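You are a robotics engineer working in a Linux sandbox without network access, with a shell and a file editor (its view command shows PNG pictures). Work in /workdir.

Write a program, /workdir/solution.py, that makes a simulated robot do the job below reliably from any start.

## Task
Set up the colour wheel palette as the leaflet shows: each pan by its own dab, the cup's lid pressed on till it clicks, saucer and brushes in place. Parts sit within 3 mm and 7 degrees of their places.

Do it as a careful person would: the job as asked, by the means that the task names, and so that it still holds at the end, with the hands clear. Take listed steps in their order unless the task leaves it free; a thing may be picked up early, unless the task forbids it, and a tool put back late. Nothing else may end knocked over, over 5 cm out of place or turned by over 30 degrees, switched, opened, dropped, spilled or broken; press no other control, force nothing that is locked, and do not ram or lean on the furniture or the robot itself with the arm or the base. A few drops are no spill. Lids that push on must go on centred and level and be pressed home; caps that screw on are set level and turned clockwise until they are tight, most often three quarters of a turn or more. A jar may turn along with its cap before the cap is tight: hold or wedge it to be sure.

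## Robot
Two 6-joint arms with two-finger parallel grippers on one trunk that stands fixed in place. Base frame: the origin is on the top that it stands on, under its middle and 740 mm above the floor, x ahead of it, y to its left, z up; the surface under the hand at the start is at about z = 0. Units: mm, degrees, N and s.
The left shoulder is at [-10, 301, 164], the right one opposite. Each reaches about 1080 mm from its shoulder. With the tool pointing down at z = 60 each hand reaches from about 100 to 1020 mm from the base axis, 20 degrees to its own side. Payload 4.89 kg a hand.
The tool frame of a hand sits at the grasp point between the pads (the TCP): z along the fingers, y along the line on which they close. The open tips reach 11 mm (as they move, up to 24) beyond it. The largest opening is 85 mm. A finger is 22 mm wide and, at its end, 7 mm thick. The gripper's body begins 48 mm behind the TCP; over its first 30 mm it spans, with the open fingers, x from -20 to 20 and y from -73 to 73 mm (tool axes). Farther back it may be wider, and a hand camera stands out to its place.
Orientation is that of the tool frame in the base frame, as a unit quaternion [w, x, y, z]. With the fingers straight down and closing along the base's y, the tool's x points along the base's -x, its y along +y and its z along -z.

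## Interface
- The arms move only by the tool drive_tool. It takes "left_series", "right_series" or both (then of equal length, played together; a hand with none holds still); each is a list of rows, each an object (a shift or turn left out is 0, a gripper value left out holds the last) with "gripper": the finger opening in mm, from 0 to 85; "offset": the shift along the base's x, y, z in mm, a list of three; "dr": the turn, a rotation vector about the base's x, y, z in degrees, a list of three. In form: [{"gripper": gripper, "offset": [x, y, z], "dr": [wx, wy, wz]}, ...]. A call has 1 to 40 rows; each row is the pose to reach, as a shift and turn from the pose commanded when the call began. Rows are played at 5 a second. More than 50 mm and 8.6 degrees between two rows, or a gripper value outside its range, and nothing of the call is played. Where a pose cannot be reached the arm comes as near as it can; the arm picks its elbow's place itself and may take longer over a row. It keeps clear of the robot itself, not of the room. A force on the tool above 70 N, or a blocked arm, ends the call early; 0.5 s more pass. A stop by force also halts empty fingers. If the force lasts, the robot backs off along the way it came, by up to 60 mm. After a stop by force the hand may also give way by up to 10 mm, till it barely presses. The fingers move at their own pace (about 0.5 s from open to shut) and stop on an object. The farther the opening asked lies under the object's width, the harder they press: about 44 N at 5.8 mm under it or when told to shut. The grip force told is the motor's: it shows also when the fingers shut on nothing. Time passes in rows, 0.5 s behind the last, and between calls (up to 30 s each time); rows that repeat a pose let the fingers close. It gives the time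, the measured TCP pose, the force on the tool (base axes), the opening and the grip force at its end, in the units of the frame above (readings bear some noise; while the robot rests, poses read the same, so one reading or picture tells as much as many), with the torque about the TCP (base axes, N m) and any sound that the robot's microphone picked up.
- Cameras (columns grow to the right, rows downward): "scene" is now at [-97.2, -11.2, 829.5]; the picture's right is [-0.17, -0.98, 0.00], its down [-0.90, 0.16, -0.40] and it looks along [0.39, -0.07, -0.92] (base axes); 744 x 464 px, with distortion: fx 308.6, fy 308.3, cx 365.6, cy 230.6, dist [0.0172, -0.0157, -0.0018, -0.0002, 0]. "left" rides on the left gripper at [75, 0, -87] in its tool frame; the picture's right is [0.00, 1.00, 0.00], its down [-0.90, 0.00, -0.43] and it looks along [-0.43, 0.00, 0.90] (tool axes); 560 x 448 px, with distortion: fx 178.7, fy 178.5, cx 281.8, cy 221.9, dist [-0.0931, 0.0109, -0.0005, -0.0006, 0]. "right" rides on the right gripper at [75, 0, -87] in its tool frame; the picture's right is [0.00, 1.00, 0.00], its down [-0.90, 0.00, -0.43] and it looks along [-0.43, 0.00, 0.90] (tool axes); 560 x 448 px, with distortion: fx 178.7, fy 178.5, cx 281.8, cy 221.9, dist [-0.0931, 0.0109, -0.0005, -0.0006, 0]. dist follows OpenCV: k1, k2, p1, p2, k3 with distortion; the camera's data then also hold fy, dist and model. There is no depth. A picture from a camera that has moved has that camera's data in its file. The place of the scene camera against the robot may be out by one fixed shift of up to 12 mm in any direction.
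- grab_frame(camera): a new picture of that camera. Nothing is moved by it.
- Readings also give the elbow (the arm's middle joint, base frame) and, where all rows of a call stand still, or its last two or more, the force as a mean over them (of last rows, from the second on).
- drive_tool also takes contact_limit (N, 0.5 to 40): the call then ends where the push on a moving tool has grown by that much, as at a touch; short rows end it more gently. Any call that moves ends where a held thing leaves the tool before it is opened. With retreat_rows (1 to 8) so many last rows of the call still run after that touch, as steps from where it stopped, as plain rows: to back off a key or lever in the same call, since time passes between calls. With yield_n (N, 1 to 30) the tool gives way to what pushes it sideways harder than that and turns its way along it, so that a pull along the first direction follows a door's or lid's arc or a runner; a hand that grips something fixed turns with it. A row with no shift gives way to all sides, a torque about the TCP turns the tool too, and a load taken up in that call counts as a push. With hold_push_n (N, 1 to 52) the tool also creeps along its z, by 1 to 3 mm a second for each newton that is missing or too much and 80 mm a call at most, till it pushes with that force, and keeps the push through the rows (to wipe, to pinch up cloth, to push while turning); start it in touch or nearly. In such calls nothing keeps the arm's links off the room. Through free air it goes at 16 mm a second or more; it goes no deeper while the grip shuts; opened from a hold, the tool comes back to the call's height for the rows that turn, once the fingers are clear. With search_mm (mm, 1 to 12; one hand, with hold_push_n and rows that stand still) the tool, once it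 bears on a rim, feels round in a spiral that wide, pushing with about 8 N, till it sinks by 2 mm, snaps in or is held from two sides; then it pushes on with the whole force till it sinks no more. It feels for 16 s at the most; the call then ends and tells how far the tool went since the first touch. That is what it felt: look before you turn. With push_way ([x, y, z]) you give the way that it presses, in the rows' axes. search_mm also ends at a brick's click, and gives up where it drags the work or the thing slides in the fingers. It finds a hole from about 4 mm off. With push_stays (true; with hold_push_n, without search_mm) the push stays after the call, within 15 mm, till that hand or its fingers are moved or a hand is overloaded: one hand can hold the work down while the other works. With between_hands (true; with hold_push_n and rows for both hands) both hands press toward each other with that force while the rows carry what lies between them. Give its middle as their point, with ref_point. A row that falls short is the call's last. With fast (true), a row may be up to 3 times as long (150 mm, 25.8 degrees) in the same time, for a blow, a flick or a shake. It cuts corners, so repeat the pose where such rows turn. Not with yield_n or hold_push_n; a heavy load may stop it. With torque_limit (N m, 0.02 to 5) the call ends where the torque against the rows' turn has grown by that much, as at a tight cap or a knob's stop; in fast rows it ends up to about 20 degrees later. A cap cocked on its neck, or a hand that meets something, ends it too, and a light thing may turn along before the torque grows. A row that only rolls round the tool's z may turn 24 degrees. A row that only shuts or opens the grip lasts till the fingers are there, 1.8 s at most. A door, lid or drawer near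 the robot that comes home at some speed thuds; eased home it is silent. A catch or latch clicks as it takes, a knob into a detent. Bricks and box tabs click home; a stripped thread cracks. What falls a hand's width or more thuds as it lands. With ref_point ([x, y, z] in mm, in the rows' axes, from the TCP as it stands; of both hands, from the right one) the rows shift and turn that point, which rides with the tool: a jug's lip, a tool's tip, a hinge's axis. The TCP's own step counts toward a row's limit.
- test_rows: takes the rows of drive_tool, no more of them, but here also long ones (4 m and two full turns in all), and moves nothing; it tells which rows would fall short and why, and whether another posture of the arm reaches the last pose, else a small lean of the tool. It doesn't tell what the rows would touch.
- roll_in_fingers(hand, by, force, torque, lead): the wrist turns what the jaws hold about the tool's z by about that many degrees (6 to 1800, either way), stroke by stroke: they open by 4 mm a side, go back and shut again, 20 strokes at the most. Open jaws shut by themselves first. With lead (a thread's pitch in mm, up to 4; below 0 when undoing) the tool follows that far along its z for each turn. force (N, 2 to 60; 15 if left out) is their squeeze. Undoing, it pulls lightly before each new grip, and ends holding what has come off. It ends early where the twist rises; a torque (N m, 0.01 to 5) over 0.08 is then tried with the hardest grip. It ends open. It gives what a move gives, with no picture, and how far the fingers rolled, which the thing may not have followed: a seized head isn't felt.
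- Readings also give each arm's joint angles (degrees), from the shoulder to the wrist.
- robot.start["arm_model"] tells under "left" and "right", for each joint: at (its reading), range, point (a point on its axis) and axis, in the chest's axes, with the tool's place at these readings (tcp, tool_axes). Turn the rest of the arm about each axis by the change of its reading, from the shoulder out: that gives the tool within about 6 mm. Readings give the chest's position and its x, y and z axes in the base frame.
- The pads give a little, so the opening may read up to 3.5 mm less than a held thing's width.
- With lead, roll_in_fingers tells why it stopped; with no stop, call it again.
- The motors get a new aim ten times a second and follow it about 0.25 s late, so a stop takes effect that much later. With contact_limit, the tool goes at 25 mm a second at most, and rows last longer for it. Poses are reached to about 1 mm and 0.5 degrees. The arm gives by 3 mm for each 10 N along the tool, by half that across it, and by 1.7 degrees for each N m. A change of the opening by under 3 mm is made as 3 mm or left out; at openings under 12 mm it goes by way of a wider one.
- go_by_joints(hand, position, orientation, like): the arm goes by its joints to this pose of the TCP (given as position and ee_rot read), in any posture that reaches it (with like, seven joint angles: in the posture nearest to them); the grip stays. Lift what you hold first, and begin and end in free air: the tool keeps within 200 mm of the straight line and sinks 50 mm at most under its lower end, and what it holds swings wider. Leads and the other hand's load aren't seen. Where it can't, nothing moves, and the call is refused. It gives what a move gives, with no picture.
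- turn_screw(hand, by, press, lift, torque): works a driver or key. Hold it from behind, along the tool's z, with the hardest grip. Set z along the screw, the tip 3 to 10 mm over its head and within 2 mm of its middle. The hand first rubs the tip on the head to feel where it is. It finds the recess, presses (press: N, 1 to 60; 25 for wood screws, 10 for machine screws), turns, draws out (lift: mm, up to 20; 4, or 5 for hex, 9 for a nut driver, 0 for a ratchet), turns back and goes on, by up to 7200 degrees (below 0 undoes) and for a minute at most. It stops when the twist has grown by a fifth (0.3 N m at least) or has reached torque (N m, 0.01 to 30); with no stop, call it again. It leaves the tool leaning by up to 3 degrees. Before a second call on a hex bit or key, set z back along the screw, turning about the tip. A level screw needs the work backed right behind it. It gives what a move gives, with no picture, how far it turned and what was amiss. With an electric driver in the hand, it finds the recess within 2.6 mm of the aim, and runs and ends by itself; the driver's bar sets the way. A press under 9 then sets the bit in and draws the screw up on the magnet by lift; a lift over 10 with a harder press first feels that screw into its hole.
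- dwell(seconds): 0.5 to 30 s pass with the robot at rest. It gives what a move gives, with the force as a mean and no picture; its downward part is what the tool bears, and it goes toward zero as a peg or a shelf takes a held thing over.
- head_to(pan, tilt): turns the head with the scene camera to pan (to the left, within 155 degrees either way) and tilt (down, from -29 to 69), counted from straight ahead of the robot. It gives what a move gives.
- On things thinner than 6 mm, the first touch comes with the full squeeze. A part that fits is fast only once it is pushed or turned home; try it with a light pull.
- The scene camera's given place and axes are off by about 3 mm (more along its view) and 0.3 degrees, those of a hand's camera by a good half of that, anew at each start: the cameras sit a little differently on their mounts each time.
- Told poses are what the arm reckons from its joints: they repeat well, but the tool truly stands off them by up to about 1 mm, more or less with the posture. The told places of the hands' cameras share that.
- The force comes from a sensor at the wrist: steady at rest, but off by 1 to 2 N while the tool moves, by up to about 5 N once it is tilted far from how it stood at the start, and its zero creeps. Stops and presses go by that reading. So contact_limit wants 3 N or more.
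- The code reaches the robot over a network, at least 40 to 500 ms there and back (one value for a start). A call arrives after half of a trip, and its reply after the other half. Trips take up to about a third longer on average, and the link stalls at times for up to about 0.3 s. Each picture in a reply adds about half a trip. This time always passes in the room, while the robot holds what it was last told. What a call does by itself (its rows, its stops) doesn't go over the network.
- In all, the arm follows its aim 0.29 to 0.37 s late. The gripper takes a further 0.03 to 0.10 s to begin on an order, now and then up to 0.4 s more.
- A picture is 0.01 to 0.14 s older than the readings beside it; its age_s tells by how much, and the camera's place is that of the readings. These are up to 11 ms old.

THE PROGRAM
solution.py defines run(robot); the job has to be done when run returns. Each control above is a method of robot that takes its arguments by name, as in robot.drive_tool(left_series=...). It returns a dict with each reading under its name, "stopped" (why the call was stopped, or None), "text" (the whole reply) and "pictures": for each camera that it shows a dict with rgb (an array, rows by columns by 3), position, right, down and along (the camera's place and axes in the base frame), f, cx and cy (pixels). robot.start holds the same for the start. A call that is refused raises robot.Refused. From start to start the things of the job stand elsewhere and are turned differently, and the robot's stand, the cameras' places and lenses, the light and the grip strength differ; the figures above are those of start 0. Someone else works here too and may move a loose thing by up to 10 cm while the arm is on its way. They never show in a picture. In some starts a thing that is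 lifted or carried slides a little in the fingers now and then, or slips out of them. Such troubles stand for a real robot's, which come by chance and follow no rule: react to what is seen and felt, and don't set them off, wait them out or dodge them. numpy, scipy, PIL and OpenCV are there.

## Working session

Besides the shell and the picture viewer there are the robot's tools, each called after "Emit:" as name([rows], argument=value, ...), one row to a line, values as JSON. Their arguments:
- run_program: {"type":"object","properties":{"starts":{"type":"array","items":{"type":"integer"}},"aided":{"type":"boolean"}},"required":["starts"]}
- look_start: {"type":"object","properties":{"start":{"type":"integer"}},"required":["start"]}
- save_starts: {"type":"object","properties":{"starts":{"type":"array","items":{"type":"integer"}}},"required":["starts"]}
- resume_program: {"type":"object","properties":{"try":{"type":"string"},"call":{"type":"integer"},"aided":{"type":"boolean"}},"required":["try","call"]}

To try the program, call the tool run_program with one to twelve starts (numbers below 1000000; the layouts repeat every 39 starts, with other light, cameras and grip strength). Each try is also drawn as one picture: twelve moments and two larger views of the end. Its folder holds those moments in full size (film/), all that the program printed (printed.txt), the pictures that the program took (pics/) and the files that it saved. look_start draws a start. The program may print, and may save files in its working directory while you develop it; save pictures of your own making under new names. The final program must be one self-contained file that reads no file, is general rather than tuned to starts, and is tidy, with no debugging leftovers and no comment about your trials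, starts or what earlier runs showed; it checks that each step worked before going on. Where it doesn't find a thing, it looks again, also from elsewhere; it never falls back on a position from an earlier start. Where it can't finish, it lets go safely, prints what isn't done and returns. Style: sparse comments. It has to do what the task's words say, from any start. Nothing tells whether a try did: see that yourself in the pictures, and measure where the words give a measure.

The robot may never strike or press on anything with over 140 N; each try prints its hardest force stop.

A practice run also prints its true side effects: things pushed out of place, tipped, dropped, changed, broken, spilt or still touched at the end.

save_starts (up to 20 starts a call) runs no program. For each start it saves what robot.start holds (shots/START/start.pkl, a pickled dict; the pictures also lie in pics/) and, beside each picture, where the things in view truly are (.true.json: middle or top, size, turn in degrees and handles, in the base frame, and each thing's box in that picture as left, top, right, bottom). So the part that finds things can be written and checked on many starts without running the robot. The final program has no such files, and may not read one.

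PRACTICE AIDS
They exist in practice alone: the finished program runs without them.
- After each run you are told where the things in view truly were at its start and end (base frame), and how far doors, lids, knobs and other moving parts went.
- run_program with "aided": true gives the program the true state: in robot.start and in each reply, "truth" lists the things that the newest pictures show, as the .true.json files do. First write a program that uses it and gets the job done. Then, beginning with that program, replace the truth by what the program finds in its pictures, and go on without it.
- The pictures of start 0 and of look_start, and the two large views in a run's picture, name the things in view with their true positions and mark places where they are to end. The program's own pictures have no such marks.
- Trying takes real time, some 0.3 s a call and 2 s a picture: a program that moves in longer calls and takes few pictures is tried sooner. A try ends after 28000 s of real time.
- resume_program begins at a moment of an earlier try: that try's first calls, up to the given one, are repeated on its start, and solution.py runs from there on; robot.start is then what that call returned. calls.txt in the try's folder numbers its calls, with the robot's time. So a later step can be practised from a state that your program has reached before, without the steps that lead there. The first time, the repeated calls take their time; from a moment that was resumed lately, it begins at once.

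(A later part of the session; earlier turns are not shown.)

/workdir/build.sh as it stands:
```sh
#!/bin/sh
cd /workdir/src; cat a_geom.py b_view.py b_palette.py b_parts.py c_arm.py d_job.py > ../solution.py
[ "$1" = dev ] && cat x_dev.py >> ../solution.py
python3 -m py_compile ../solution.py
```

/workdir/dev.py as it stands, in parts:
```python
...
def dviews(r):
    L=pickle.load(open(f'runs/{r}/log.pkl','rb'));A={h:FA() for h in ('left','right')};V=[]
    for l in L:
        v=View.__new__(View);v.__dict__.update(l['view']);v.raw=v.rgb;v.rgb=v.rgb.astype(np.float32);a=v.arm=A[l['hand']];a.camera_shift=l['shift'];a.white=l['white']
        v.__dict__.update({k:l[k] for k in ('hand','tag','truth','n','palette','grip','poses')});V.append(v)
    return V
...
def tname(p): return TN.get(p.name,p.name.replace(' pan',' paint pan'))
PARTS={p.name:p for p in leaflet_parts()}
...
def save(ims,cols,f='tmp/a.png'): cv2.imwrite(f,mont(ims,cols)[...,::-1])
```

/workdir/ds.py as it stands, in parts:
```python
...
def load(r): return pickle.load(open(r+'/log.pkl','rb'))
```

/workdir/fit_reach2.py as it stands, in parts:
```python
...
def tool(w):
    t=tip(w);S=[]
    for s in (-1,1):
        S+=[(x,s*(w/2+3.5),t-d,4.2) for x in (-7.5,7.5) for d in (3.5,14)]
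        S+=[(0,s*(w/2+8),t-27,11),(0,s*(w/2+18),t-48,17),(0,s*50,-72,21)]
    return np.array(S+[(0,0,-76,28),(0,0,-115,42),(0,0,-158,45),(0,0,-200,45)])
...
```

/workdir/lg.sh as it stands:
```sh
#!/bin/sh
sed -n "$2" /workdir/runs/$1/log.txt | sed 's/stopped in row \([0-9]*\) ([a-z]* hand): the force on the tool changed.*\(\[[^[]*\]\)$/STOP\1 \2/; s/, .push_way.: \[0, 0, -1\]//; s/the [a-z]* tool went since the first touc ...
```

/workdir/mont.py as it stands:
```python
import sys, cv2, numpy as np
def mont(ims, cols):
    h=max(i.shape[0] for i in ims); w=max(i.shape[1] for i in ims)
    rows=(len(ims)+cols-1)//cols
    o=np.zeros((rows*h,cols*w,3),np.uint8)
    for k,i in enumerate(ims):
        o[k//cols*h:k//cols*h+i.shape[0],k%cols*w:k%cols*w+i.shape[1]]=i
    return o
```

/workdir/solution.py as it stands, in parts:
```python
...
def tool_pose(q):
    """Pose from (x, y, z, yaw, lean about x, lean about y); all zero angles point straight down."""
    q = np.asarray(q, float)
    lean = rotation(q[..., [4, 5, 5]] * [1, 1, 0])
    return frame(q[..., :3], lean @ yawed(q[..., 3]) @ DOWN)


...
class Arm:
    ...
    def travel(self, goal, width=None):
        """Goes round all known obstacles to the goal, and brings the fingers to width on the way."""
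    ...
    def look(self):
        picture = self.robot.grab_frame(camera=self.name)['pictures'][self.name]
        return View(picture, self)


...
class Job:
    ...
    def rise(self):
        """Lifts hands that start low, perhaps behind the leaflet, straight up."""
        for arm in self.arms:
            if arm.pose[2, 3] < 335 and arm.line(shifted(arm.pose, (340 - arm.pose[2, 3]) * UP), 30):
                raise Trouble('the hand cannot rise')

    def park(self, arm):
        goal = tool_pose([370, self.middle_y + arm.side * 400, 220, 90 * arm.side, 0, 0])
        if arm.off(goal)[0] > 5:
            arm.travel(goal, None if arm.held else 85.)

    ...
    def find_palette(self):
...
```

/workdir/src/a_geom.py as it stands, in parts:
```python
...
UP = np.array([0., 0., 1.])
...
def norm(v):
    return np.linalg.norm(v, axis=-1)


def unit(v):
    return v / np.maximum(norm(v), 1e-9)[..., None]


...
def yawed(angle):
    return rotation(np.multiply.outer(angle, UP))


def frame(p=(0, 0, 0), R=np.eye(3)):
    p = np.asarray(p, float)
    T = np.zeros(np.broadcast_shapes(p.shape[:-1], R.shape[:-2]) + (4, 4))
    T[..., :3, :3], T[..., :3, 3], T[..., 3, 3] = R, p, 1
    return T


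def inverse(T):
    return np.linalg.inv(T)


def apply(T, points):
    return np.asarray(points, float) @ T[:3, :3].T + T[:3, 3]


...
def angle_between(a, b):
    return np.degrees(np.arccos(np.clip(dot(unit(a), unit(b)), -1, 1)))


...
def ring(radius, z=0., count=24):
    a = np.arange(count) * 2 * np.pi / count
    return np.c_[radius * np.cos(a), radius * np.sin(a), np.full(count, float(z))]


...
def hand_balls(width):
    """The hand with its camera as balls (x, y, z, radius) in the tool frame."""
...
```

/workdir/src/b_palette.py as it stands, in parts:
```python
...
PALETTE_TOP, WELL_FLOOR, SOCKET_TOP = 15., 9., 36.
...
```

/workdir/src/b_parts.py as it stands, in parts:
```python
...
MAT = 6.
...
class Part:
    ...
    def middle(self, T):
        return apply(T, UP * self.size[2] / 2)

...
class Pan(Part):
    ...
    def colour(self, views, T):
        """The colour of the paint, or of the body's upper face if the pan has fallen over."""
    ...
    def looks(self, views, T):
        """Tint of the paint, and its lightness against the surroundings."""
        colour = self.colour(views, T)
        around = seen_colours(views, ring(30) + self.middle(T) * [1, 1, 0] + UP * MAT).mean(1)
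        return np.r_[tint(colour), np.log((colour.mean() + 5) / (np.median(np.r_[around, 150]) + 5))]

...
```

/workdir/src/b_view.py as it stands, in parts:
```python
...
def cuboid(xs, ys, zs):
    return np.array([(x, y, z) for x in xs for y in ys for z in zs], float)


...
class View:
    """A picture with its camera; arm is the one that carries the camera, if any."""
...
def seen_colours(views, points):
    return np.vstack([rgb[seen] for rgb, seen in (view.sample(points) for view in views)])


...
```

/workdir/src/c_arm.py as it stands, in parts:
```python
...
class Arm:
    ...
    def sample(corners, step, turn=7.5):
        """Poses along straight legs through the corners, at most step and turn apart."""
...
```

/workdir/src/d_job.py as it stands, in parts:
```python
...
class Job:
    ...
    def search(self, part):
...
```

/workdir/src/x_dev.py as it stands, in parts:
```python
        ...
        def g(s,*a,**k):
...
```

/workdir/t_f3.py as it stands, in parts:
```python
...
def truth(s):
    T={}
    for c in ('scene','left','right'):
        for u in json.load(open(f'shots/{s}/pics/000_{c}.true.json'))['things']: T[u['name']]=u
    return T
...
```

```bash
cd /workdir; cat > t_col2.py <<'E'
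from dev import *
rows=[]
runs=[r for k in ('012','015','016','017','019') for r in sorted(glob.glob(f'runs/{k}_*'))]
for r in runs:
    try: V=dviews(r[5:])
    except Exception as e: continue
    for v in V:
        if v.palette is None or v.n<20: continue
        hub=apply(v.palette, np.vstack([ring(radius, PALETTE_TOP, 36) for radius in (33, 40, 47)]));hub=seen_colours([v],hub)
        for name,p in PARTS.items():
            if not isinstance(p,Pan): continue
            u=v.truth.get(tname(p))
            if not u: continue
            c=np.array(u['centre']);S=v.palette@p.seat
            items=[]
            held=v.grip is not None and name in v.tag
            if u['tilt']<4 and c[2]<20 and not held: items.append(('seated' if c[2]>16 else 'loose',frame(c-8*UP,yawed(u['yaw']))))
            if u['tilt']>170 and not held: items.append(('white',frame(c-8*UP,yawed(u['yaw']))))
            if norm(c-p.middle(S))>45 and v.grip is None: items.append(('well',S))
            for kind,T in items:
                m=apply(T,15*UP);d=norm(m-v.origin)
                if d>340 or angle_between(v.origin-m,UP)>42 or not v.sample(apply(T,p.solid))[1].all(): continue
                col=p.colour([v],T);around=seen_colours([v],ring(30)+p.middle(T)*[1,1,0]+UP*MAT)
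                near=seen_colours([v],apply(frame(T[:3,3]*[1,1,0],T[:3,:3]),np.vstack([cuboid((-27,-31),(-8,-4,0,4,8),[15]),cuboid((0,6,12),(-16.5,16.5),[15])])))
                rows.append(dict(run=r[5:],n=v.n,hand=v.hand,name=name,kind=kind,d=d,looks=p.looks([v],T),col=col,around=around,near=near,white=v.arm.white))
pickle.dump(rows,open('tmp/col2.pkl','wb'))
E
python3 t_col2.py; cat > t1.py <<'E'
from dev import *
R=pickle.load(open('tmp/col2.pkl','rb'))
def q(a): 
    a=np.array(a);return '%3d '%len(a)+' '.join('%5.1f±%3.1f'%(np.median(a[:,k])*(100 if k<2 else 10),a[:,k].std()*(100 if k<2 else 10)) for k in range(3)) if len(a) else ' '*33
for run in sorted({r['run'] for r in R}):
    S=[r for r in R if r['run']==run and r['hand']=='left']
    print(run[:3],run[9:].ljust(2),'L',q([r['looks'] for r in S if r['name']=='grey pan' and r['kind']=='loose']),'S',q([r['looks'] for r in S if r['name']=='grey pan' and r['kind']=='seated']),'W',q([r['looks'] for r in S if r['kind']=='well']),'K',q([r['looks'] for r in S if r['name']=='black pan' and r['kind']=='loose']))
print(q([r['looks'] for r in R if r['kind']=='white']))
E
python3 t1.py
```

```text
012 3  L  13  -2.0±0.3  -2.2±0.2  -1.2±2.5 S   1  -1.5±0.0  -1.5±0.0  -7.1±0.0 W  10   2.2±0.3   1.9±0.2  -3.6±0.6 K  14  -0.9±0.6  -1.2±0.5  -6.5±2.0
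012 4  L   5  -1.4±0.3  -1.2±0.2  -0.4±0.6 S   6  -1.5±0.5  -1.5±0.5  -1.7±1.3 W  12   2.9±0.4   2.6±0.5  -3.4±1.5 K   4   0.6±1.0   0.3±0.7  -8.1±0.7
015 0  L   4  -1.8±0.6  -1.9±0.4  -0.8±0.4 S   1  -0.5±0.0  -1.0±0.0  -3.2±0.0 W  14   2.4±0.5   2.1±0.4  -2.9±2.3 K   6  -0.2±0.9  -0.5±0.9  -7.3±2.6
015 19 L   6  -1.6±1.1  -1.9±0.9  -1.1±2.5 S  11  -1.1±0.8  -1.5±0.6  -2.7±2.4 W  26   2.2±0.6   1.8±0.4  -2.6±1.2 K                                  
015 29 L   7  -2.0±0.2  -2.3±0.2  -0.9±1.2 S   8  -2.0±0.2  -2.1±0.3  -1.4±2.4 W  21   1.9±0.3   1.4±0.3  -3.2±0.7 K  10  -0.8±0.3  -1.1±0.6  -7.1±1.8
015 6  L   7  -0.5±1.2  -1.1±0.9   0.8±1.0 S   7  -1.9±0.2  -2.0±0.2  -2.7±1.3 W  10   2.0±0.3   1.7±0.2  -3.3±1.8 K  13  -0.6±1.5  -0.7±0.9  -7.3±3.4
015 7  L   5  -2.3±0.4  -2.5±0.3  -1.0±2.1 S   4  -1.8±0.5  -2.1±0.4  -2.4±3.9 W  22   1.9±0.4   1.6±0.4  -3.1±2.1 K   8  -1.0±0.7  -1.1±0.5  -7.5±2.0
015 8  L   5  -2.1±0.6  -2.2±0.2  -1.2±1.4 S   2  -0.4±0.1  -1.0±0.1  -6.1±2.5 W   3   2.3±0.4   1.7±0.2  -0.0±1.5 K   3  -0.7±1.2  -0.9±1.0  -8.0±1.9
016 11 L   7  -2.4±0.7  -2.4±0.4  -1.2±2.0 S                                   W  37   2.5±7.9   1.9±6.1  -2.7±1.5 K   6  -1.0±0.7  -1.2±0.8  -5.5±3.6
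016 2  L  10  -1.8±0.5  -2.0±0.3  -1.0±1.3 S                                   W  38   2.7±8.1   2.2±6.0  -3.0±1.3 K  11  -0.2±0.7  -0.8±0.8  -7.2±2.5
016 5  L   9  -2.2±0.5  -2.3±0.4  -1.2±2.0 S                                   W  42   2.2±7.5   1.6±8.4  -2.6±1.8 K  15  -1.0±0.8  -1.2±0.6  -7.0±1.9
017 10 L  39  -1.4±0.1  -1.6±0.1  -0.1±0.3 S                                   W 1197   2.4±0.5   2.0±0.3  -3.6±1.1 K  36  -0.4±0.5  -0.7±0.5  -8.4±1.4
017 13 L  17  -1.7±0.6  -2.1±0.5  -0.3±1.1 S                                   W 514   2.2±0.4   2.0±0.4  -3.3±1.5 K   6  -0.6±0.3  -0.8±0.3  -7.0±1.2
017 19 L  16  -1.8±1.2  -2.1±0.9  -1.5±0.9 S                                   W 434   1.7±0.6   1.6±0.4  -3.1±1.4 K                                  
017 7  L  17  -2.1±0.3  -2.2±0.3  -0.9±1.4 S                                   W 435   2.0±0.4   1.7±0.3  -3.2±1.3 K  12  -0.7±0.5  -1.1±0.6  -7.0±2.4
019 40 L                                   S   1  -1.1±0.0  -1.2±0.0  -9.6±0.0 W   5   2.6±0.2   1.8±0.3  -4.1±0.6 K   6  -0.4±1.1  -0.9±1.0  -8.0±1.9
019 48 L   7  -1.7±0.3  -2.0±0.1  -1.6±2.2 S   6  -2.2±0.3  -2.3±0.2  -2.3±0.7 W   4   2.1±0.4   1.6±0.2  -4.2±1.6 K   7  -0.5±0.4  -0.9±0.3  -6.5±1.7
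019 49 L   7  -2.5±0.4  -2.4±0.2  -1.0±1.7 S   3  -1.5±0.9  -1.7±0.7  -4.6±4.2 W   6   2.5±0.2   2.2±0.1  -3.7±0.6 K   4  -0.7±1.5  -0.9±0.8  -8.6±1.4
019 51 L   6  -2.1±0.5  -2.3±0.3  -1.1±2.3 S   8  -1.9±0.2  -2.2±0.2  -2.2±2.5 W   8   2.1±0.4   2.0±0.3  -4.0±1.8 K   7  -0.9±0.4  -1.1±0.6  -7.0±2.7
019 55 L   5  -1.8±0.4  -2.1±0.5  -1.5±1.2 S   1  -1.1±0.0  -1.6±0.0  -3.5±0.0 W  13   2.6±0.4   2.1±0.3  -4.0±1.7 K   8  -0.4±0.5  -1.0±0.5  -7.3±1.5
019 57 L  41   0.6±0.7  -0.5±0.5   0.2±0.5 S                                   W 106   2.7±1.1   2.0±0.8  -4.3±1.4 K  13  -1.0±1.6  -1.1±1.1  -6.9±1.5
019 62 L   6  -2.2±0.4  -2.4±0.4  -1.3±0.9 S   3  -2.0±0.5  -2.4±0.4  -2.0±0.2 W  11   2.5±0.4   2.0±0.3  -3.4±1.5 K                                  
019 71 L   7  -1.7±0.5  -1.9±0.3  -1.0±1.2 S   3  -1.7±0.6  -2.0±0.6  -2.4±1.8 W  14   2.8±0.7   2.1±0.5  -3.8±2.1 K   9  -0.3±1.2  -0.9±0.7  -6.7±2.2
 11  -0.3±1.4  -0.4±1.2   2.9±1.8
```

```bash
cd /workdir; cat > t_st.py <<'E'
import re,glob,sys,numpy as np,collections
np.set_printoptions(precision=1,suppress=True,linewidth=200)
S=collections.defaultdict(list);H=collections.defaultdict(list);I=[]
for f in sorted(sum([glob.glob(f'runs/{k}_*/log.txt') for k in sys.argv[1:]],[])):
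    name=None;L=open(f).read().split('\n');stops=0
    for l in L:
        m=re.search(r'reach #\d+ (.*?) (left|right) .*slant (\d+) ([\d.]+)',l)
        if m: name=m[1];sl=int(m[3]);w=float(m[4])
        m=re.search(r'in hand \[(.*?)\] \[.*?\] t\d+ err \[(.*?)\]',l)
        if m: e=np.array(m[2].split(),float);stops=0
        if "contact_limit': 7" in l or 'search_mm' in l: stops+=1
        m=re.search(r'home \[(.*?)\]',l)
        if m:
            k=name.split()[-1];h=float(m[1].split()[2]);H[k].append(h)
            if k=='pan': I.append((f[5:-8],name,sl,w,*e,h,stops))
        m=re.search(r'(SEATED|\?seat) (.*?) \[(.*?)\] (\d+) ([\d.]+) ([-\d.]+)',l)
        if m and 'NOT' not in l and float(m[6])>.5 and float(m[5])>.5: S[m[2].split()[-1]].append(np.hypot(*np.array(m[3].split(),float)[:2]))
for k in S: print(k,len(S[k]),'offset pct',np.percentile(S[k],[50,80,90,95,99,100]),'home',np.sort(H[k])[[0,len(H[k])//2]],np.sort(H[k])[-8:])
for i in I:
    if i[-2]>1.2 or i[-1]>1: print(i)
A=np.array([i[2:] for i in I],float)
for lo,hi in((0,10),(10,20),(20,50)):
  for w in (22,34):
    a=A[(A[:,0]>=lo)&(A[:,0]<hi)&(A[:,1]==w)];print(lo,hi,w,len(a),'xy err',np.percentile(np.hypot(a[:,2],a[:,3]),[50,90,100]),'second push',(a[:,-1]>0).mean().round(2))
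E
python3 t_st.py 015 019; ./lg.sh 019_start49 '1,200p' 150 | grep -B12 -A12 "does not go in" | cut -c1-150
```

```text
pan 407 offset pct [0.6 0.9 1.2 1.4 1.9 3. ] home [-1.8  0.5] [2.1 2.1 2.4 2.4 2.6 2.8 2.9 3. ]
cup 14 offset pct [0.7 1.3 1.4 1.5 1.6 1.6] home [0.2 1.1] [1.  1.1 1.4 1.5 1.5 1.9 1.9 3. ]
lid 36 offset pct [0.7 1.1 1.8 2.2 2.5 2.6] home [-1.6  1.4] [1.2 1.4 1.8 2.  2.8 3.3 3.6 4.3]
saucer 31 offset pct [0.5 0.9 1.2 1.7 1.9 2. ] home [-0.2  0.5] [0.4 0.5 0.8 1.4 1.9 2.  2.1 2.2]
brush 72 offset pct [0.5 0.9 1.2 1.4 2.3 2.4] home [-2.5 -0. ] [0.1 0.1 0.1 0.1 0.5 0.6 0.8 0.9]
('015_start0', 'red pan', 8, 34.0, np.float64(0.4), np.float64(-0.2), np.float64(-0.1), 0.4, 2)
('015_start0', 'orange pan', 30, 22.0, np.float64(1.7), np.float64(0.6), np.float64(-0.1), 0.4, 2)
('015_start0', 'yellow pan', 8, 34.0, np.float64(-0.5), np.float64(0.9), np.float64(-0.1), 1.9, 2)
('015_start0', 'beige pan', 8, 34.0, np.float64(0.7), np.float64(-2.3), np.float64(1.1), 1.5, 2)
('015_start0', 'teal pan', 30, 22.0, np.float64(0.5), np.float64(-1.2), np.float64(0.1), -0.4, 2)
('015_start0', 'grey pan', 0, 34.0, np.float64(2.0), np.float64(0.6), np.float64(-0.1), -0.0, 2)
('015_start19', 'orange pan', 35, 34.0, np.float64(0.4), np.float64(0.3), np.float64(0.5), 0.5, 2)
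('015_start19', 'yellow pan', 0, 34.0, np.float64(-0.7), np.float64(-0.2), np.float64(-0.4), 0.4, 2)
('015_start19', 'blue pan', 8, 34.0, np.float64(-0.5), np.float64(-1.0), np.float64(0.5), -0.2, 2)
('015_start19', 'purple pan', 16, 34.0, np.float64(-0.3), np.float64(1.0), np.float64(-0.4), 3.0, 0)
('015_start19', 'beige pan', 16, 34.0, np.float64(-1.2), np.float64(0.6), np.float64(-0.0), -0.1, 2)
('015_start19', 'teal pan', 35, 34.0, np.float64(-1.3), np.float64(0.1), np.float64(1.9), 0.8, 2)
('015_start29', 'red pan', 20, 22.0, np.float64(-0.0), np.float64(0.7), np.float64(1.0), 1.9, 0)
('015_start29', 'orange pan', 16, 22.0, np.float64(0.6), np.float64(1.1), np.float64(-0.0), -0.7, 2)
('015_start29', 'yellow pan', 0, 34.0, np.float64(-0.6), np.float64(0.2), np.float64(-0.3), 0.7, 2)
('015_start29', 'beige pan', 45, 22.0, np.float64(0.2), np.float64(-2.1), np.float64(2.6), 1.7, 2)
('015_start29', 'grey pan', 8, 34.0, np.float64(-0.1), np.float64(0.6), np.float64(-0.1), 2.4, 2)
('015_start29', 'brown pan', 0, 34.0, np.float64(-17.5), np.float64(1.9), np.float64(-1.8), 2.8, 0)
('015_start6', 'orange pan', 16, 34.0, np.float64(0.8), np.float64(0.5), np.float64(0.4), 1.3, 1)
('015_start6', 'yellow pan', 8, 34.0, np.float64(-0.2), np.float64(2.6), np.float64(-3.0), 2.4, 0)
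('015_start7', 'grey pan', 0, 34.0, np.float64(0.0), np.float64(1.4), np.float64(-0.5), 0.5, 2)
('015_start7', 'purple pan', 0, 22.0, np.float64(0.3), np.float64(0.7), np.float64(0.7), 1.8, 0)
('015_start8', 'red pan', 25, 34.0, np.float64(0.6), np.float64(1.1), np.float64(0.3), 1.6, 1)
('015_start8', 'orange pan', 8, 22.0, np.float64(-0.3), np.float64(0.9), np.float64(0.4), 2.1, 1)
('015_start8', 'yellow pan', 8, 34.0, np.float64(0.2), np.float64(-0.8), np.float64(-1.5), 0.8, 2)
('015_start8', 'green pan', 16, 34.0, np.float64(0.1), np.float64(0.7), np.float64(-0.2), 0.2, 2)
('015_start8', 'grey pan', 0, 34.0, np.float64(-1.3), np.float64(1.6), np.float64(0.1), 1.1, 2)
('019_start40', 'orange pan', 16, 34.0, np.float64(-0.4), np.float64(-0.6), np.float64(0.7), 0.8, 2)
('019_start40', 'grey pan', 8, 34.0, np.float64(-1.1), np.float64(1.4), np.float64(-1.0), 0.1, 2)
('019_start40', 'brown pan', 32, 34.0, np.float64(-0.0), np.float64(-0.3), np.float64(1.8), 2.0, 0)
('019_start48', 'yellow pan', 16, 34.0, np.float64(1.5), np.float64(1.0), np.float64(-0.0), 1.0, 2)
('019_start48', 'blue pan', 28, 34.0, np.float64(0.4), np.float64(0.4), np.float64(0.4), 1.3, 2)
('019_start48', 'pink pan', 8, 34.0, np.float64(1.8), np.float64(-1.3), np.float64(2.5), 2.6, 2)
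('019_start48', 'beige pan', 8, 22.0, np.float64(0.2), np.float64(0.5), np.float64(0.8), -0.1, 2)
('019_start48', 'green pan', 24, 22.0, np.float64(0.3), np.float64(1.7), np.float64(1.3), 2.9, 1)
('019_start48', 'teal pan', 40, 22.0, np.float64(0.6), np.float64(0.6), np.float64(-0.6), 0.4, 2)
('019_start48', 'grey pan', 0, 22.0, np.float64(-1.1), np.float64(1.7), np.float64(1.4), 1.3, 2)
('019_start48', 'black pan', 0, 34.0, np.float64(-0.5), np.float64(-0.4), np.float64(0.9), 0.6, 2)
('019_start48', 'brown pan', 32, 22.0, np.float64(-0.6), np.float64(0.3), np.float64(-0.1), 1.3, 2)
('019_start49', 'blue pan', 16, 22.0, np.float64(-0.6), np.float64(0.3), np.float64(1.2), -0.8, 2)
('019_start49', 'purple pan', 0, 34.0, np.float64(0.4), np.float64(0.0), np.float64(0.8), 0.4, 2)
('019_start49', 'grey pan', 0, 34.0, np.float64(-1.4), np.float64(2.4), np.float64(-0.6), -0.3, 2)
('019_start51', 'orange pan', 0, 34.0, np.float64(1.0), np.float64(1.8), np.float64(-0.7), 1.0, 2)
('019_start51', 'pink pan', 0, 34.0, np.float64(0.9), np.float64(-0.2), np.float64(0.3), 1.4, 0)
('019_start51', 'beige pan', 0, 34.0, np.float64(-0.1), np.float64(-0.6), np.float64(-0.6), -0.2, 2)
('019_start51', 'green pan', 36, 34.0, np.float64(0.5), np.float64(0.9), np.float64(0.7), 1.5, 0)
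('019_start55', 'orange pan', 8, 34.0, np.float64(-1.2), np.float64(-1.4), np.float64(-0.3), 2.1, 2)
('019_start55', 'blue pan', 8, 22.0, np.float64(-0.6), np.float64(-0.6), np.float64(0.4), 1.3, 0)
('019_start55', 'pink pan', 0, 34.0, np.float64(-0.8), np.float64(-0.1), np.float64(0.3), 0.1, 2)
('019_start55', 'grey pan', 0, 34.0, np.float64(-0.7), np.float64(1.5), np.float64(-0.5), 0.1, 2)
('019_start55', 'black pan', 0, 34.0, np.float64(-0.3), np.float64(-0.4), np.float64(0.5), 0.5, 2)
('019_start57', 'orange pan', 16, 34.0, np.float64(0.1), np.float64(-0.3), np.float64(0.5), 0.7, 2)
('019_start57', 'beige pan', 8, 34.0, np.float64(0.4), np.float64(-0.6), np.float64(-0.9), -1.2, 2)
('019_start57', 'green pan', 44, 22.0, np.float64(-0.0), np.float64(-0.9), np.float64(1.6), 1.9, 1)
('019_start57', 'purple pan', 16, 22.0, np.float64(-0.3), np.float64(0.0), np.float64(1.7), 1.6, 0)
('019_start62', 'blue pan', 28, 22.0, np.float64(-0.2), np.float64(0.6), np.float64(-0.1), 0.8, 2)
('019_start62', 'beige pan', 0, 22.0, np.float64(0.3), np.float64(-1.2), np.float64(0.4), 0.4, 2)
('019_start62', 'brown pan', 16, 34.0, np.float64(0.3), np.float64(0.2), np.float64(-0.3), 0.2, 2)
('019_start71', 'red pan', 16, 22.0, np.float64(-0.6), np.float64(0.2), np.float64(0.2), 0.3, 2)
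('019_start71', 'yellow pan', 0, 34.0, np.float64(-1.8), np.float64(-0.3), np.float64(-1.6), 0.5, 2)
('019_start71', 'pink pan', 0, 34.0, np.float64(1.8), np.float64(-1.0), np.float64(0.4), 0.5, 2)
('019_start71', 'teal pan', 0, 34.0, np.float64(0.1), np.float64(-0.8), np.float64(-0.1), -1.4, 2)
('019_start71', 'grey pan', 0, 34.0, np.float64(-0.7), np.float64(0.5), np.float64(0.8), 0.3, 2)
0 10 22 26 xy err [0.8 1.7 3. ] second push 0.31
0 10 34 77 xy err [ 0.9  2.1 17.6] second push 0.55
10 20 22 11 xy err [0.8 1.6 1.7] second push 0.55
10 20 34 20 xy err [0.9 1.7 2.2] second push 0.55
20 50 22 16 xy err [0.8 1.8 2.1] second push 0.56
20 50 34 14 xy err [0.7 1.4 1.9] second push 0.36
  75.0 reach #43 red pan right [ 214.5 -222.5   37.7  -83.2   -7.9   -1.1] slant 8 34.0 True
  75.0   obs [ 214.2 -224.3   13.8] t0 err [ 0.2 -0.3 -0.2] y0 truetilt 0 b [89. 93.] c 1.05
  78.3    #47 {'contact_limit': 6} z 36.8 F [0.3, -0.3, 0.4] o 46.0
  83.8   picked 34.0 16.6 [ 2.5  0.  30.9]
  89.2   in hand [ 4.7 -0.5 31.2] [ 353.4 -101.4   44.2] t1 err [-0.6 -0.4  2.2] y-0 truetilt 3 pal [318.4 -38.2 -89.3]
  91.4    #55 {'contact_limit': 4} z 48.0 F [0.4, 0.3, 1.4] o 34.0  row 6 :  []
  93.4    #56 {'contact_limit': 7} z 48.0 F [0.0, -0.1, 1.0] o 34.0  row 4 :  []
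  95.0    #57 {'hold_push_n': 8, 'search_mm': 4} z 45.8 F [-0.1, 0.0, 1.3] o 32.8  row 2 : it sank and bears again, or is held from two sides ['went: 
 108.2   in hand [ 5.8 -0.9 31.4] [ 354.4 -101.4   44.6] t0 err [-2.6 -1.4  2.6] y-1 truetilt 10 pal [317.3 -38.7 -89.8]
 111.4    #62 {'contact_limit': 4} z 49.1 F [-0.2, 0.0, 0.6] o 32.8  row 5 :  []
 113.3    #63 {'contact_limit': 7} z 49.1 F [0.2, -0.3, 1.1] o 32.8  row 4 :  []
 114.9    #64 {'hold_push_n': 8, 'search_mm': 8} z 45.6 F [1.5, -1.7, 8.2] o 32.8 None ['went: [-3.7, -3.7, -3.6]']
 133.8 !! insert red pan it does not go in
 139.0    #69 {'contact_limit': 4} z 36.9 F [0.2, -0.6, 0.9] o 32.8  row 15 :  []
 144.5    #71 {'contact_limit': 15} z 64.3 F [0.9, 0.4, -0.5] o 41.2
 146.7   aside done
 146.7    #72 {'contact_limit': 15} z 104.2 F [0.2, 0.0, -0.8] o 41.2
 153.4   obs [ 494.3 -426.9    8.2] t0 err [0.3 0.1 0.2] y0 truetilt 0 b [91.] c 1.25
 156.9 reach #78 red pan right [ 494.3 -426.9   32.5  -60.8   -0.    -0. ] slant 0 22.0 True
 156.9   obs [ 494.2 -427.     8. ] t0 err [0.2 0.  0. ] y0 truetilt 0 b [91. 86.] c 1.14
 159.1    #81 {'contact_limit': 6} z 32.5 F [-0.7, 0.4, 0.6] o 34.0
 164.6   picked 22.0 16.0 [-0.1 -0.2 32.5]
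 169.7   in hand [-0.1 -0.  32.6] [ 353.1 -103.    44.7] t1 err [ 0.1 -0.  -0.3] y-0 truetilt 0 pal [316.7 -40.7 -90.2]
 172.0    #89 {'contact_limit': 4} z 42.0 F [0.3, -0.2, 0.8] o 22.0  row 10 :  []
 174.9   home [0.2 0.1 0.4]
```

```bash
cd /workdir; grep -h "EXAM ok\|NOT SEATED" runs/015_start{0,6,8,29}/log.txt runs/019_*/log.txt | cut -c8-150 | head -40; n=$(grep -n "stopped while lifting" runs/019_start48/log.txt | cut -d: -f1); ./lg.sh 019_start48 "$((n-6)),$((n+12))p" 170
```

```text
  !!NOT SEATED brown pan [-2.2 -1.8 -8. ] [303.1  30.3   9. ] t0 err [ -8.9  -2.7 -14. ] y17 truetilt 155 [42. 48.] 0.68
  EXAM ok lid [1.2 0.1 2.6] [309.2 -98.9  53.6] t0 err [ -56.8 -363.9   41.6] y0 truetilt 0 [56. 81.] 0.98
  EXAM ok beige pan [ 0.7 -0.2 -0.4] [275.4  30.9  16.6] t0 err [ 0.4 -0.1 -0.4] y0 truetilt 0 [51. 81.] 1.22
 502.0   SEATED black pan [0.3 0.2 0. ] 0 0.87 1.24 [183.4  -8.7  17. ] t0 err [-1.6  0.3 -0. ] y-0 truetilt 0
 507.6   obs [ 186.1 -404.8   14.6] t0 err [1.1 0.2 0.6] y-0 truetilt 0 b [74. 86. 83.] c 1.11
 513.1 reach #345 brown pan right [ 196.2 -391.4   38.2 -127.1  -24.7   18.7] slant 31 22.0 False
 513.1   obs [ 185.8 -404.8   13.7] t0 err [ 0.8  0.2 -0.3] y-1 truetilt 0 b [86. 78.] c 1.07
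 514.4    #348 {'contact_limit': 6} z 37.9 F [2.1, -0.3, 1.2] o 34.4
 518.0    #350 {} z 65.3 F [2.3, -0.8, 0.6] o 18.1  row 3 : the held thing left the tool []
 519.3 !! pick brown pan stopped while lifting
 520.6    #352 {'contact_limit': 15} z 99.6 F [1.4, 0.0, 1.3] o 29.2
 545.2 survey [252.5 -30.6  13. ] [array([-0.1,  1.9, -1.2]), array([-1.5,  0.6,  2.2])] lost []
 553.2   obs [ 193.5 -395.7   15.4] t0 err [1.5 0.3 1.4] y0 truetilt 0 b [74. 87. 78.] c 1.09
 558.0 reach #375 brown pan right [ 198.  -390.3   38.9 -129.7  -24.6   20.5] slant 32 22.0 True
 558.0   obs [ 193.  -395.7   14. ] t0 err [1.  0.3 0. ] y0 truetilt 0 b [89. 79.] c 1.1
 559.1    #378 {'contact_limit': 6} z 37.6 F [2.0, -0.3, 1.4] o 34.0
 564.0   picked 21.8 15.7 [10.5 -0.  30.7]
 569.6   in hand [10.6  0.5 30.8] [182.4 -46.7  44.9] t1 err [-0.6  0.3 -0.1] y-0 truetilt 0 pal [253.5 -28.7  12.9]
 570.9    #386 {'contact_limit': 4} z 46.2 F [-0.9, 0.1, 0.2] o 21.8  row 7 :  []
 572.9    #387 {'contact_limit': 7} z 45.5 F [-1.1, -1.3, -0.1] o 21.8  row 4 :  []
 574.3    #388 {'hold_push_n': 8, 'search_mm': 4} z 42.0 F [-1.1, 0.5, 1.2] o 21.8  row 2 : it sank and bears again, or is held from two sides ['went: [0.6, -2.2, 0.1]']
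 580.3   home [-0.1 -2.1  1.3]
```

```bash
cd /workdir; grep -n "reach.*purple\|contact_limit': 6.*row" runs/019_start57/log.txt | head -18 | cut -c1-130; cat > t1.py <<'E'
from dev import *
V=dviews('019_start57')
W=[v for v in V if 'purple' in v.tag][:2]
for v in W: print(v.n,v.tool[:3,3],{k:(v.poses[k][:3,3] if v.poses[k] is not None else None) for k in ('wash brush','quill brush')},v.truth['wash brush'])
save([v.raw for v in W],2)
E
python3 t1.py
```

```text
50: 250.2 reach #149 purple pan right [ 333.1 -326.3   39.9   -7.6   -1.1   -7.9] slant 8 34.0 True
52: 252.2    #152 {'contact_limit': 6} z 56.1 F [0.8, 0.3, 1.3] o 46.4  row 3 :  []
56: 264.5 reach #159 purple pan right [ 333.3 -326.    38.6   -7.7   -1.1   -7.8] slant 8 34.0 True
58: 267.8    #163 {'contact_limit': 6} z 59.7 F [0.3, -0.3, 2.6] o 46.4  row 2 :  []
62: 280.8 reach #170 purple pan right [ 333.5 -326.1   38.4   -7.6   -1.    -7.8] slant 8 34.0 True
64: 282.8    #173 {'contact_limit': 6} z 55.9 F [0.0, 0.6, 2.3] o 46.1  row 3 :  []
68: 295.1 reach #180 purple pan right [ 333.7 -326.2   38.3   -7.5   -1.    -7.8] slant 8 34.0 True
70: 298.7    #184 {'contact_limit': 6} z 60.1 F [0.5, -0.5, 4.5] o 46.1  row 2 :  []
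74: 312.5 reach #191 purple pan right [ 328.2 -325.2   37.7   -7.3   -0.2   -5.2] slant 11 34.0 False
80: 328.1 reach #202 purple pan right [ 334.2 -326.    37.3   -7.4   -0.3   -6.7] slant 12 34.0 True
86: 344.4 reach #213 purple pan right [ 333.4 -326.3   39.3   -7.2   -1.    -7.9] slant 8 34.0 True
88: 346.8 reach #217 purple pan right [ 334.  -326.3   37.    -7.4   -1.    -6.9] slant 12 34.0 True
90: 348.9    #220 {'contact_limit': 6} z 56.4 F [0.8, 0.5, 2.8] o 46.4  row 3 :  []
294:1062.0 reach #665 purple pan right [ 335.1 -326.3   35.6   -7.2   -0.     0.4] slant 0 34.0 False
302:1091.7 reach #681 purple pan right [ 489.3 -390.2   34.1  -89.7   16.     0.1] slant 16 22.0 True
145 [ 421.2 -276.7   87.5] {'wash brush': array([ 372.16, -325.28,    6.  ]), 'quill brush': array([ 371.17, -387.15,    6.05])} {'name': 'wash brush', 'centre': [373.0, -326.0, 76.0], 'size': [15.0, 15.0, 140.0], 'yaw': -91.0, 'tilt': 0, 'foot_top_z': [6.0, 146.0]}
150 [ 329.8 -325.3   64. ] {'wash brush': array([ 372.16, -325.28,    6.  ]), 'quill brush': array([ 371.17, -387.15,    6.05])} {'name': 'wash brush', 'centre': [373.0, -326.0, 76.0], 'size': [15.0, 15.0, 140.0], 'yaw': -91.0, 'tilt': 0, 'foot_top_z': [6.0, 146.0]}
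```

View /workdir/tmp/a.png

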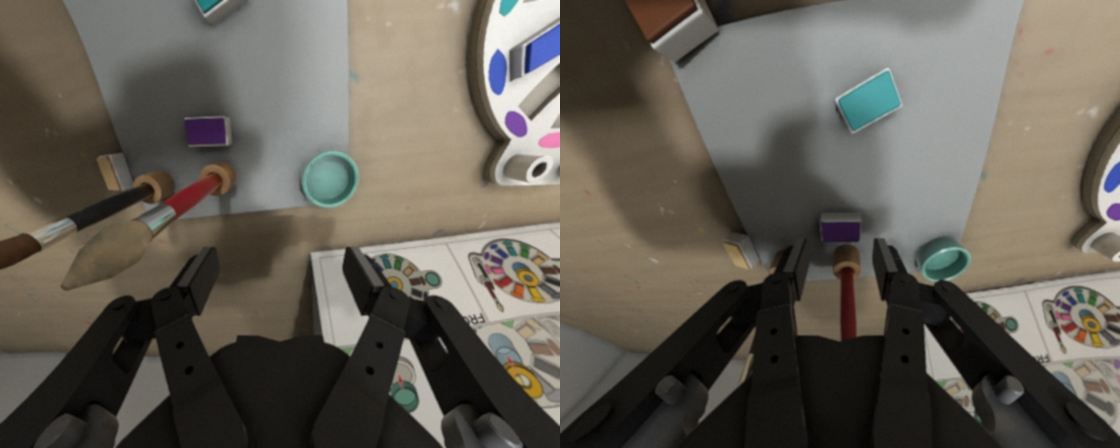

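```bash
cd /workdir; ./build.sh; cat >> solution.py <<'E'

def run(robot):
    import pickle
    job=Job(robot);job.find_palette();job.rise();L,R=job.arms;out=[]
    job.park(L);job.park(R);y=job.middle_y
    L.travel(tool_pose([330,y+130,300,90,-60,0]),85.)
    for yaw in (0,-90,-180):
        try:
            R.travel(tool_pose([330,y-120,170,yaw,0,0]),46.)
            v=L.look();out.append((dict(v.__dict__,arm=None),R.pose))
        except Trouble as e: print(e)
    pickle.dump(out,open('g.pkl','wb'))
E
```

```text
(no output)
```

Emit:
run_program(starts=[3], aided=true)

```text
start 3: the program ran to its end; ended at 31 s after 19 calls; force stops 0; side effects: none; picture: runs/020_start3/film.png
truly, at the start (base frame, mm): colour wheel palette middle [328.0, -28.0, 18.0], turned -91.0 degrees; blue paint pan middle [180.0, 338.0, 14.0], turned -143.0 degrees; orange paint pan middle [192.0, 254.0, 14.0], turned -139.0 degrees; black paint pan middle [236.0, 182.0, 14.0], turned 126.0 degrees; green paint pan middle [276.0, 374.0, 14.0], turned -56.0 degrees; pink paint pan middle [282.0, 282.0, 14.0], turned 4.0 degrees; grey paint pan middle [289.0, 214.0, 14.0], turned 9.0 degrees; red paint pan middle [185.0, -229.0, 14.0], turned -121.0 degrees; teal paint pan middle [214.0, -324.0, 14.0], turned -8.0 degrees; brown paint pan middle [219.0, -392.0, 14.0], turned 6.0 degrees; yellow paint pan middle [243.0, -277.0, 14.0], turned -10.0 degrees; purple paint pan middle [299.0, -329.0, 14.0], turned 76.0 degrees; beige paint pan middle [278.0, -430.0, 13.0], turned 100.0 degrees; wash brush middle [360.0, -327.0, 76.0], turned -86.0 degrees; quill brush middle [364.0, -389.0, 76.0], turned -86.0 degrees; water cup middle [365.0, 255.0, 28.0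], turned -105.0 degrees
truly, at the end (base frame, mm): colour wheel palette middle [328.0, -28.0, 18.0], turned -91.0 degrees; blue paint pan middle [180.0, 338.0, 14.0], turned -143.0 degrees; orange paint pan middle [192.0, 254.0, 14.0], turned -139.0 degrees; black paint pan middle [236.0, 182.0, 14.0], turned 126.0 degrees; green paint pan middle [276.0, 374.0, 14.0], turned -56.0 degrees; pink paint pan middle [282.0, 282.0, 14.0], turned 4.0 degrees; grey paint pan middle [289.0, 214.0, 14.0], turned 9.0 degrees; red paint pan middle [185.0, -229.0, 14.0], turned -121.0 degrees; teal paint pan middle [214.0, -324.0, 14.0], turned -8.0 degrees; brown paint pan middle [219.0, -392.0, 14.0], turned 6.0 degrees; yellow paint pan middle [243.0, -277.0, 14.0], turned -10.0 degrees; purple paint pan middle [299.0, -329.0, 14.0], turned 76.0 degrees; beige paint pan middle [278.0, -430.0, 13.0], turned 100.0 degrees; wash brush middle [360.0, -327.0, 76.0], turned -86.0 degrees; quill brush middle [364.0, -389.0, 76.0], turned -86.0 degrees; water cup middle [365.0, 255.0, 28.0], turned -105.0 degrees
```

```bash
cd /workdir; cat > t1.py <<'E'
from dev import *
O=pickle.load(open('runs/020_start3/g.pkl','rb'));ims=[]
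for d,T in O:
    v=View.__new__(View);v.__dict__.update(d);v.raw=v.rgb.clip(0,255).astype(np.uint8)
    # rectified side view through tool axis
    ray=inverse(T)@np.r_[v.origin,1];f=unit(ray[:3]*[1,1,0]);s=np.cross(UP,f);print(ray,s)
    a,z=np.meshgrid(np.arange(-130,130,.6),np.arange(-260,30,.6))
    P=apply(T,(a[...,None]*s+z[...,None]*UP).reshape(-1,3)).reshape(a.shape+(3,))
    im=np.clip(v.sample(P)[0]**.6*11,0,255).astype(np.uint8).copy()
    for x,y,zz,r in hand_balls(46): cv2.circle(im,(int((np.array([x,y,0])@s+130)/.6),int((zz+260)/.6)),int(r/.6),(0,255,0),1)
    ims.append(im)
save(ims,3)
E
python3 t1.py
```

```text
[  -2.25  288.19 -239.7     1.  ] [-1.   -0.01  0.  ]
[ 287.38    0.66 -240.52    1.  ] [-0.  1.  0.]
[   2.84 -288.9  -239.19    1.  ] [ 1.    0.01 -0.  ]
```

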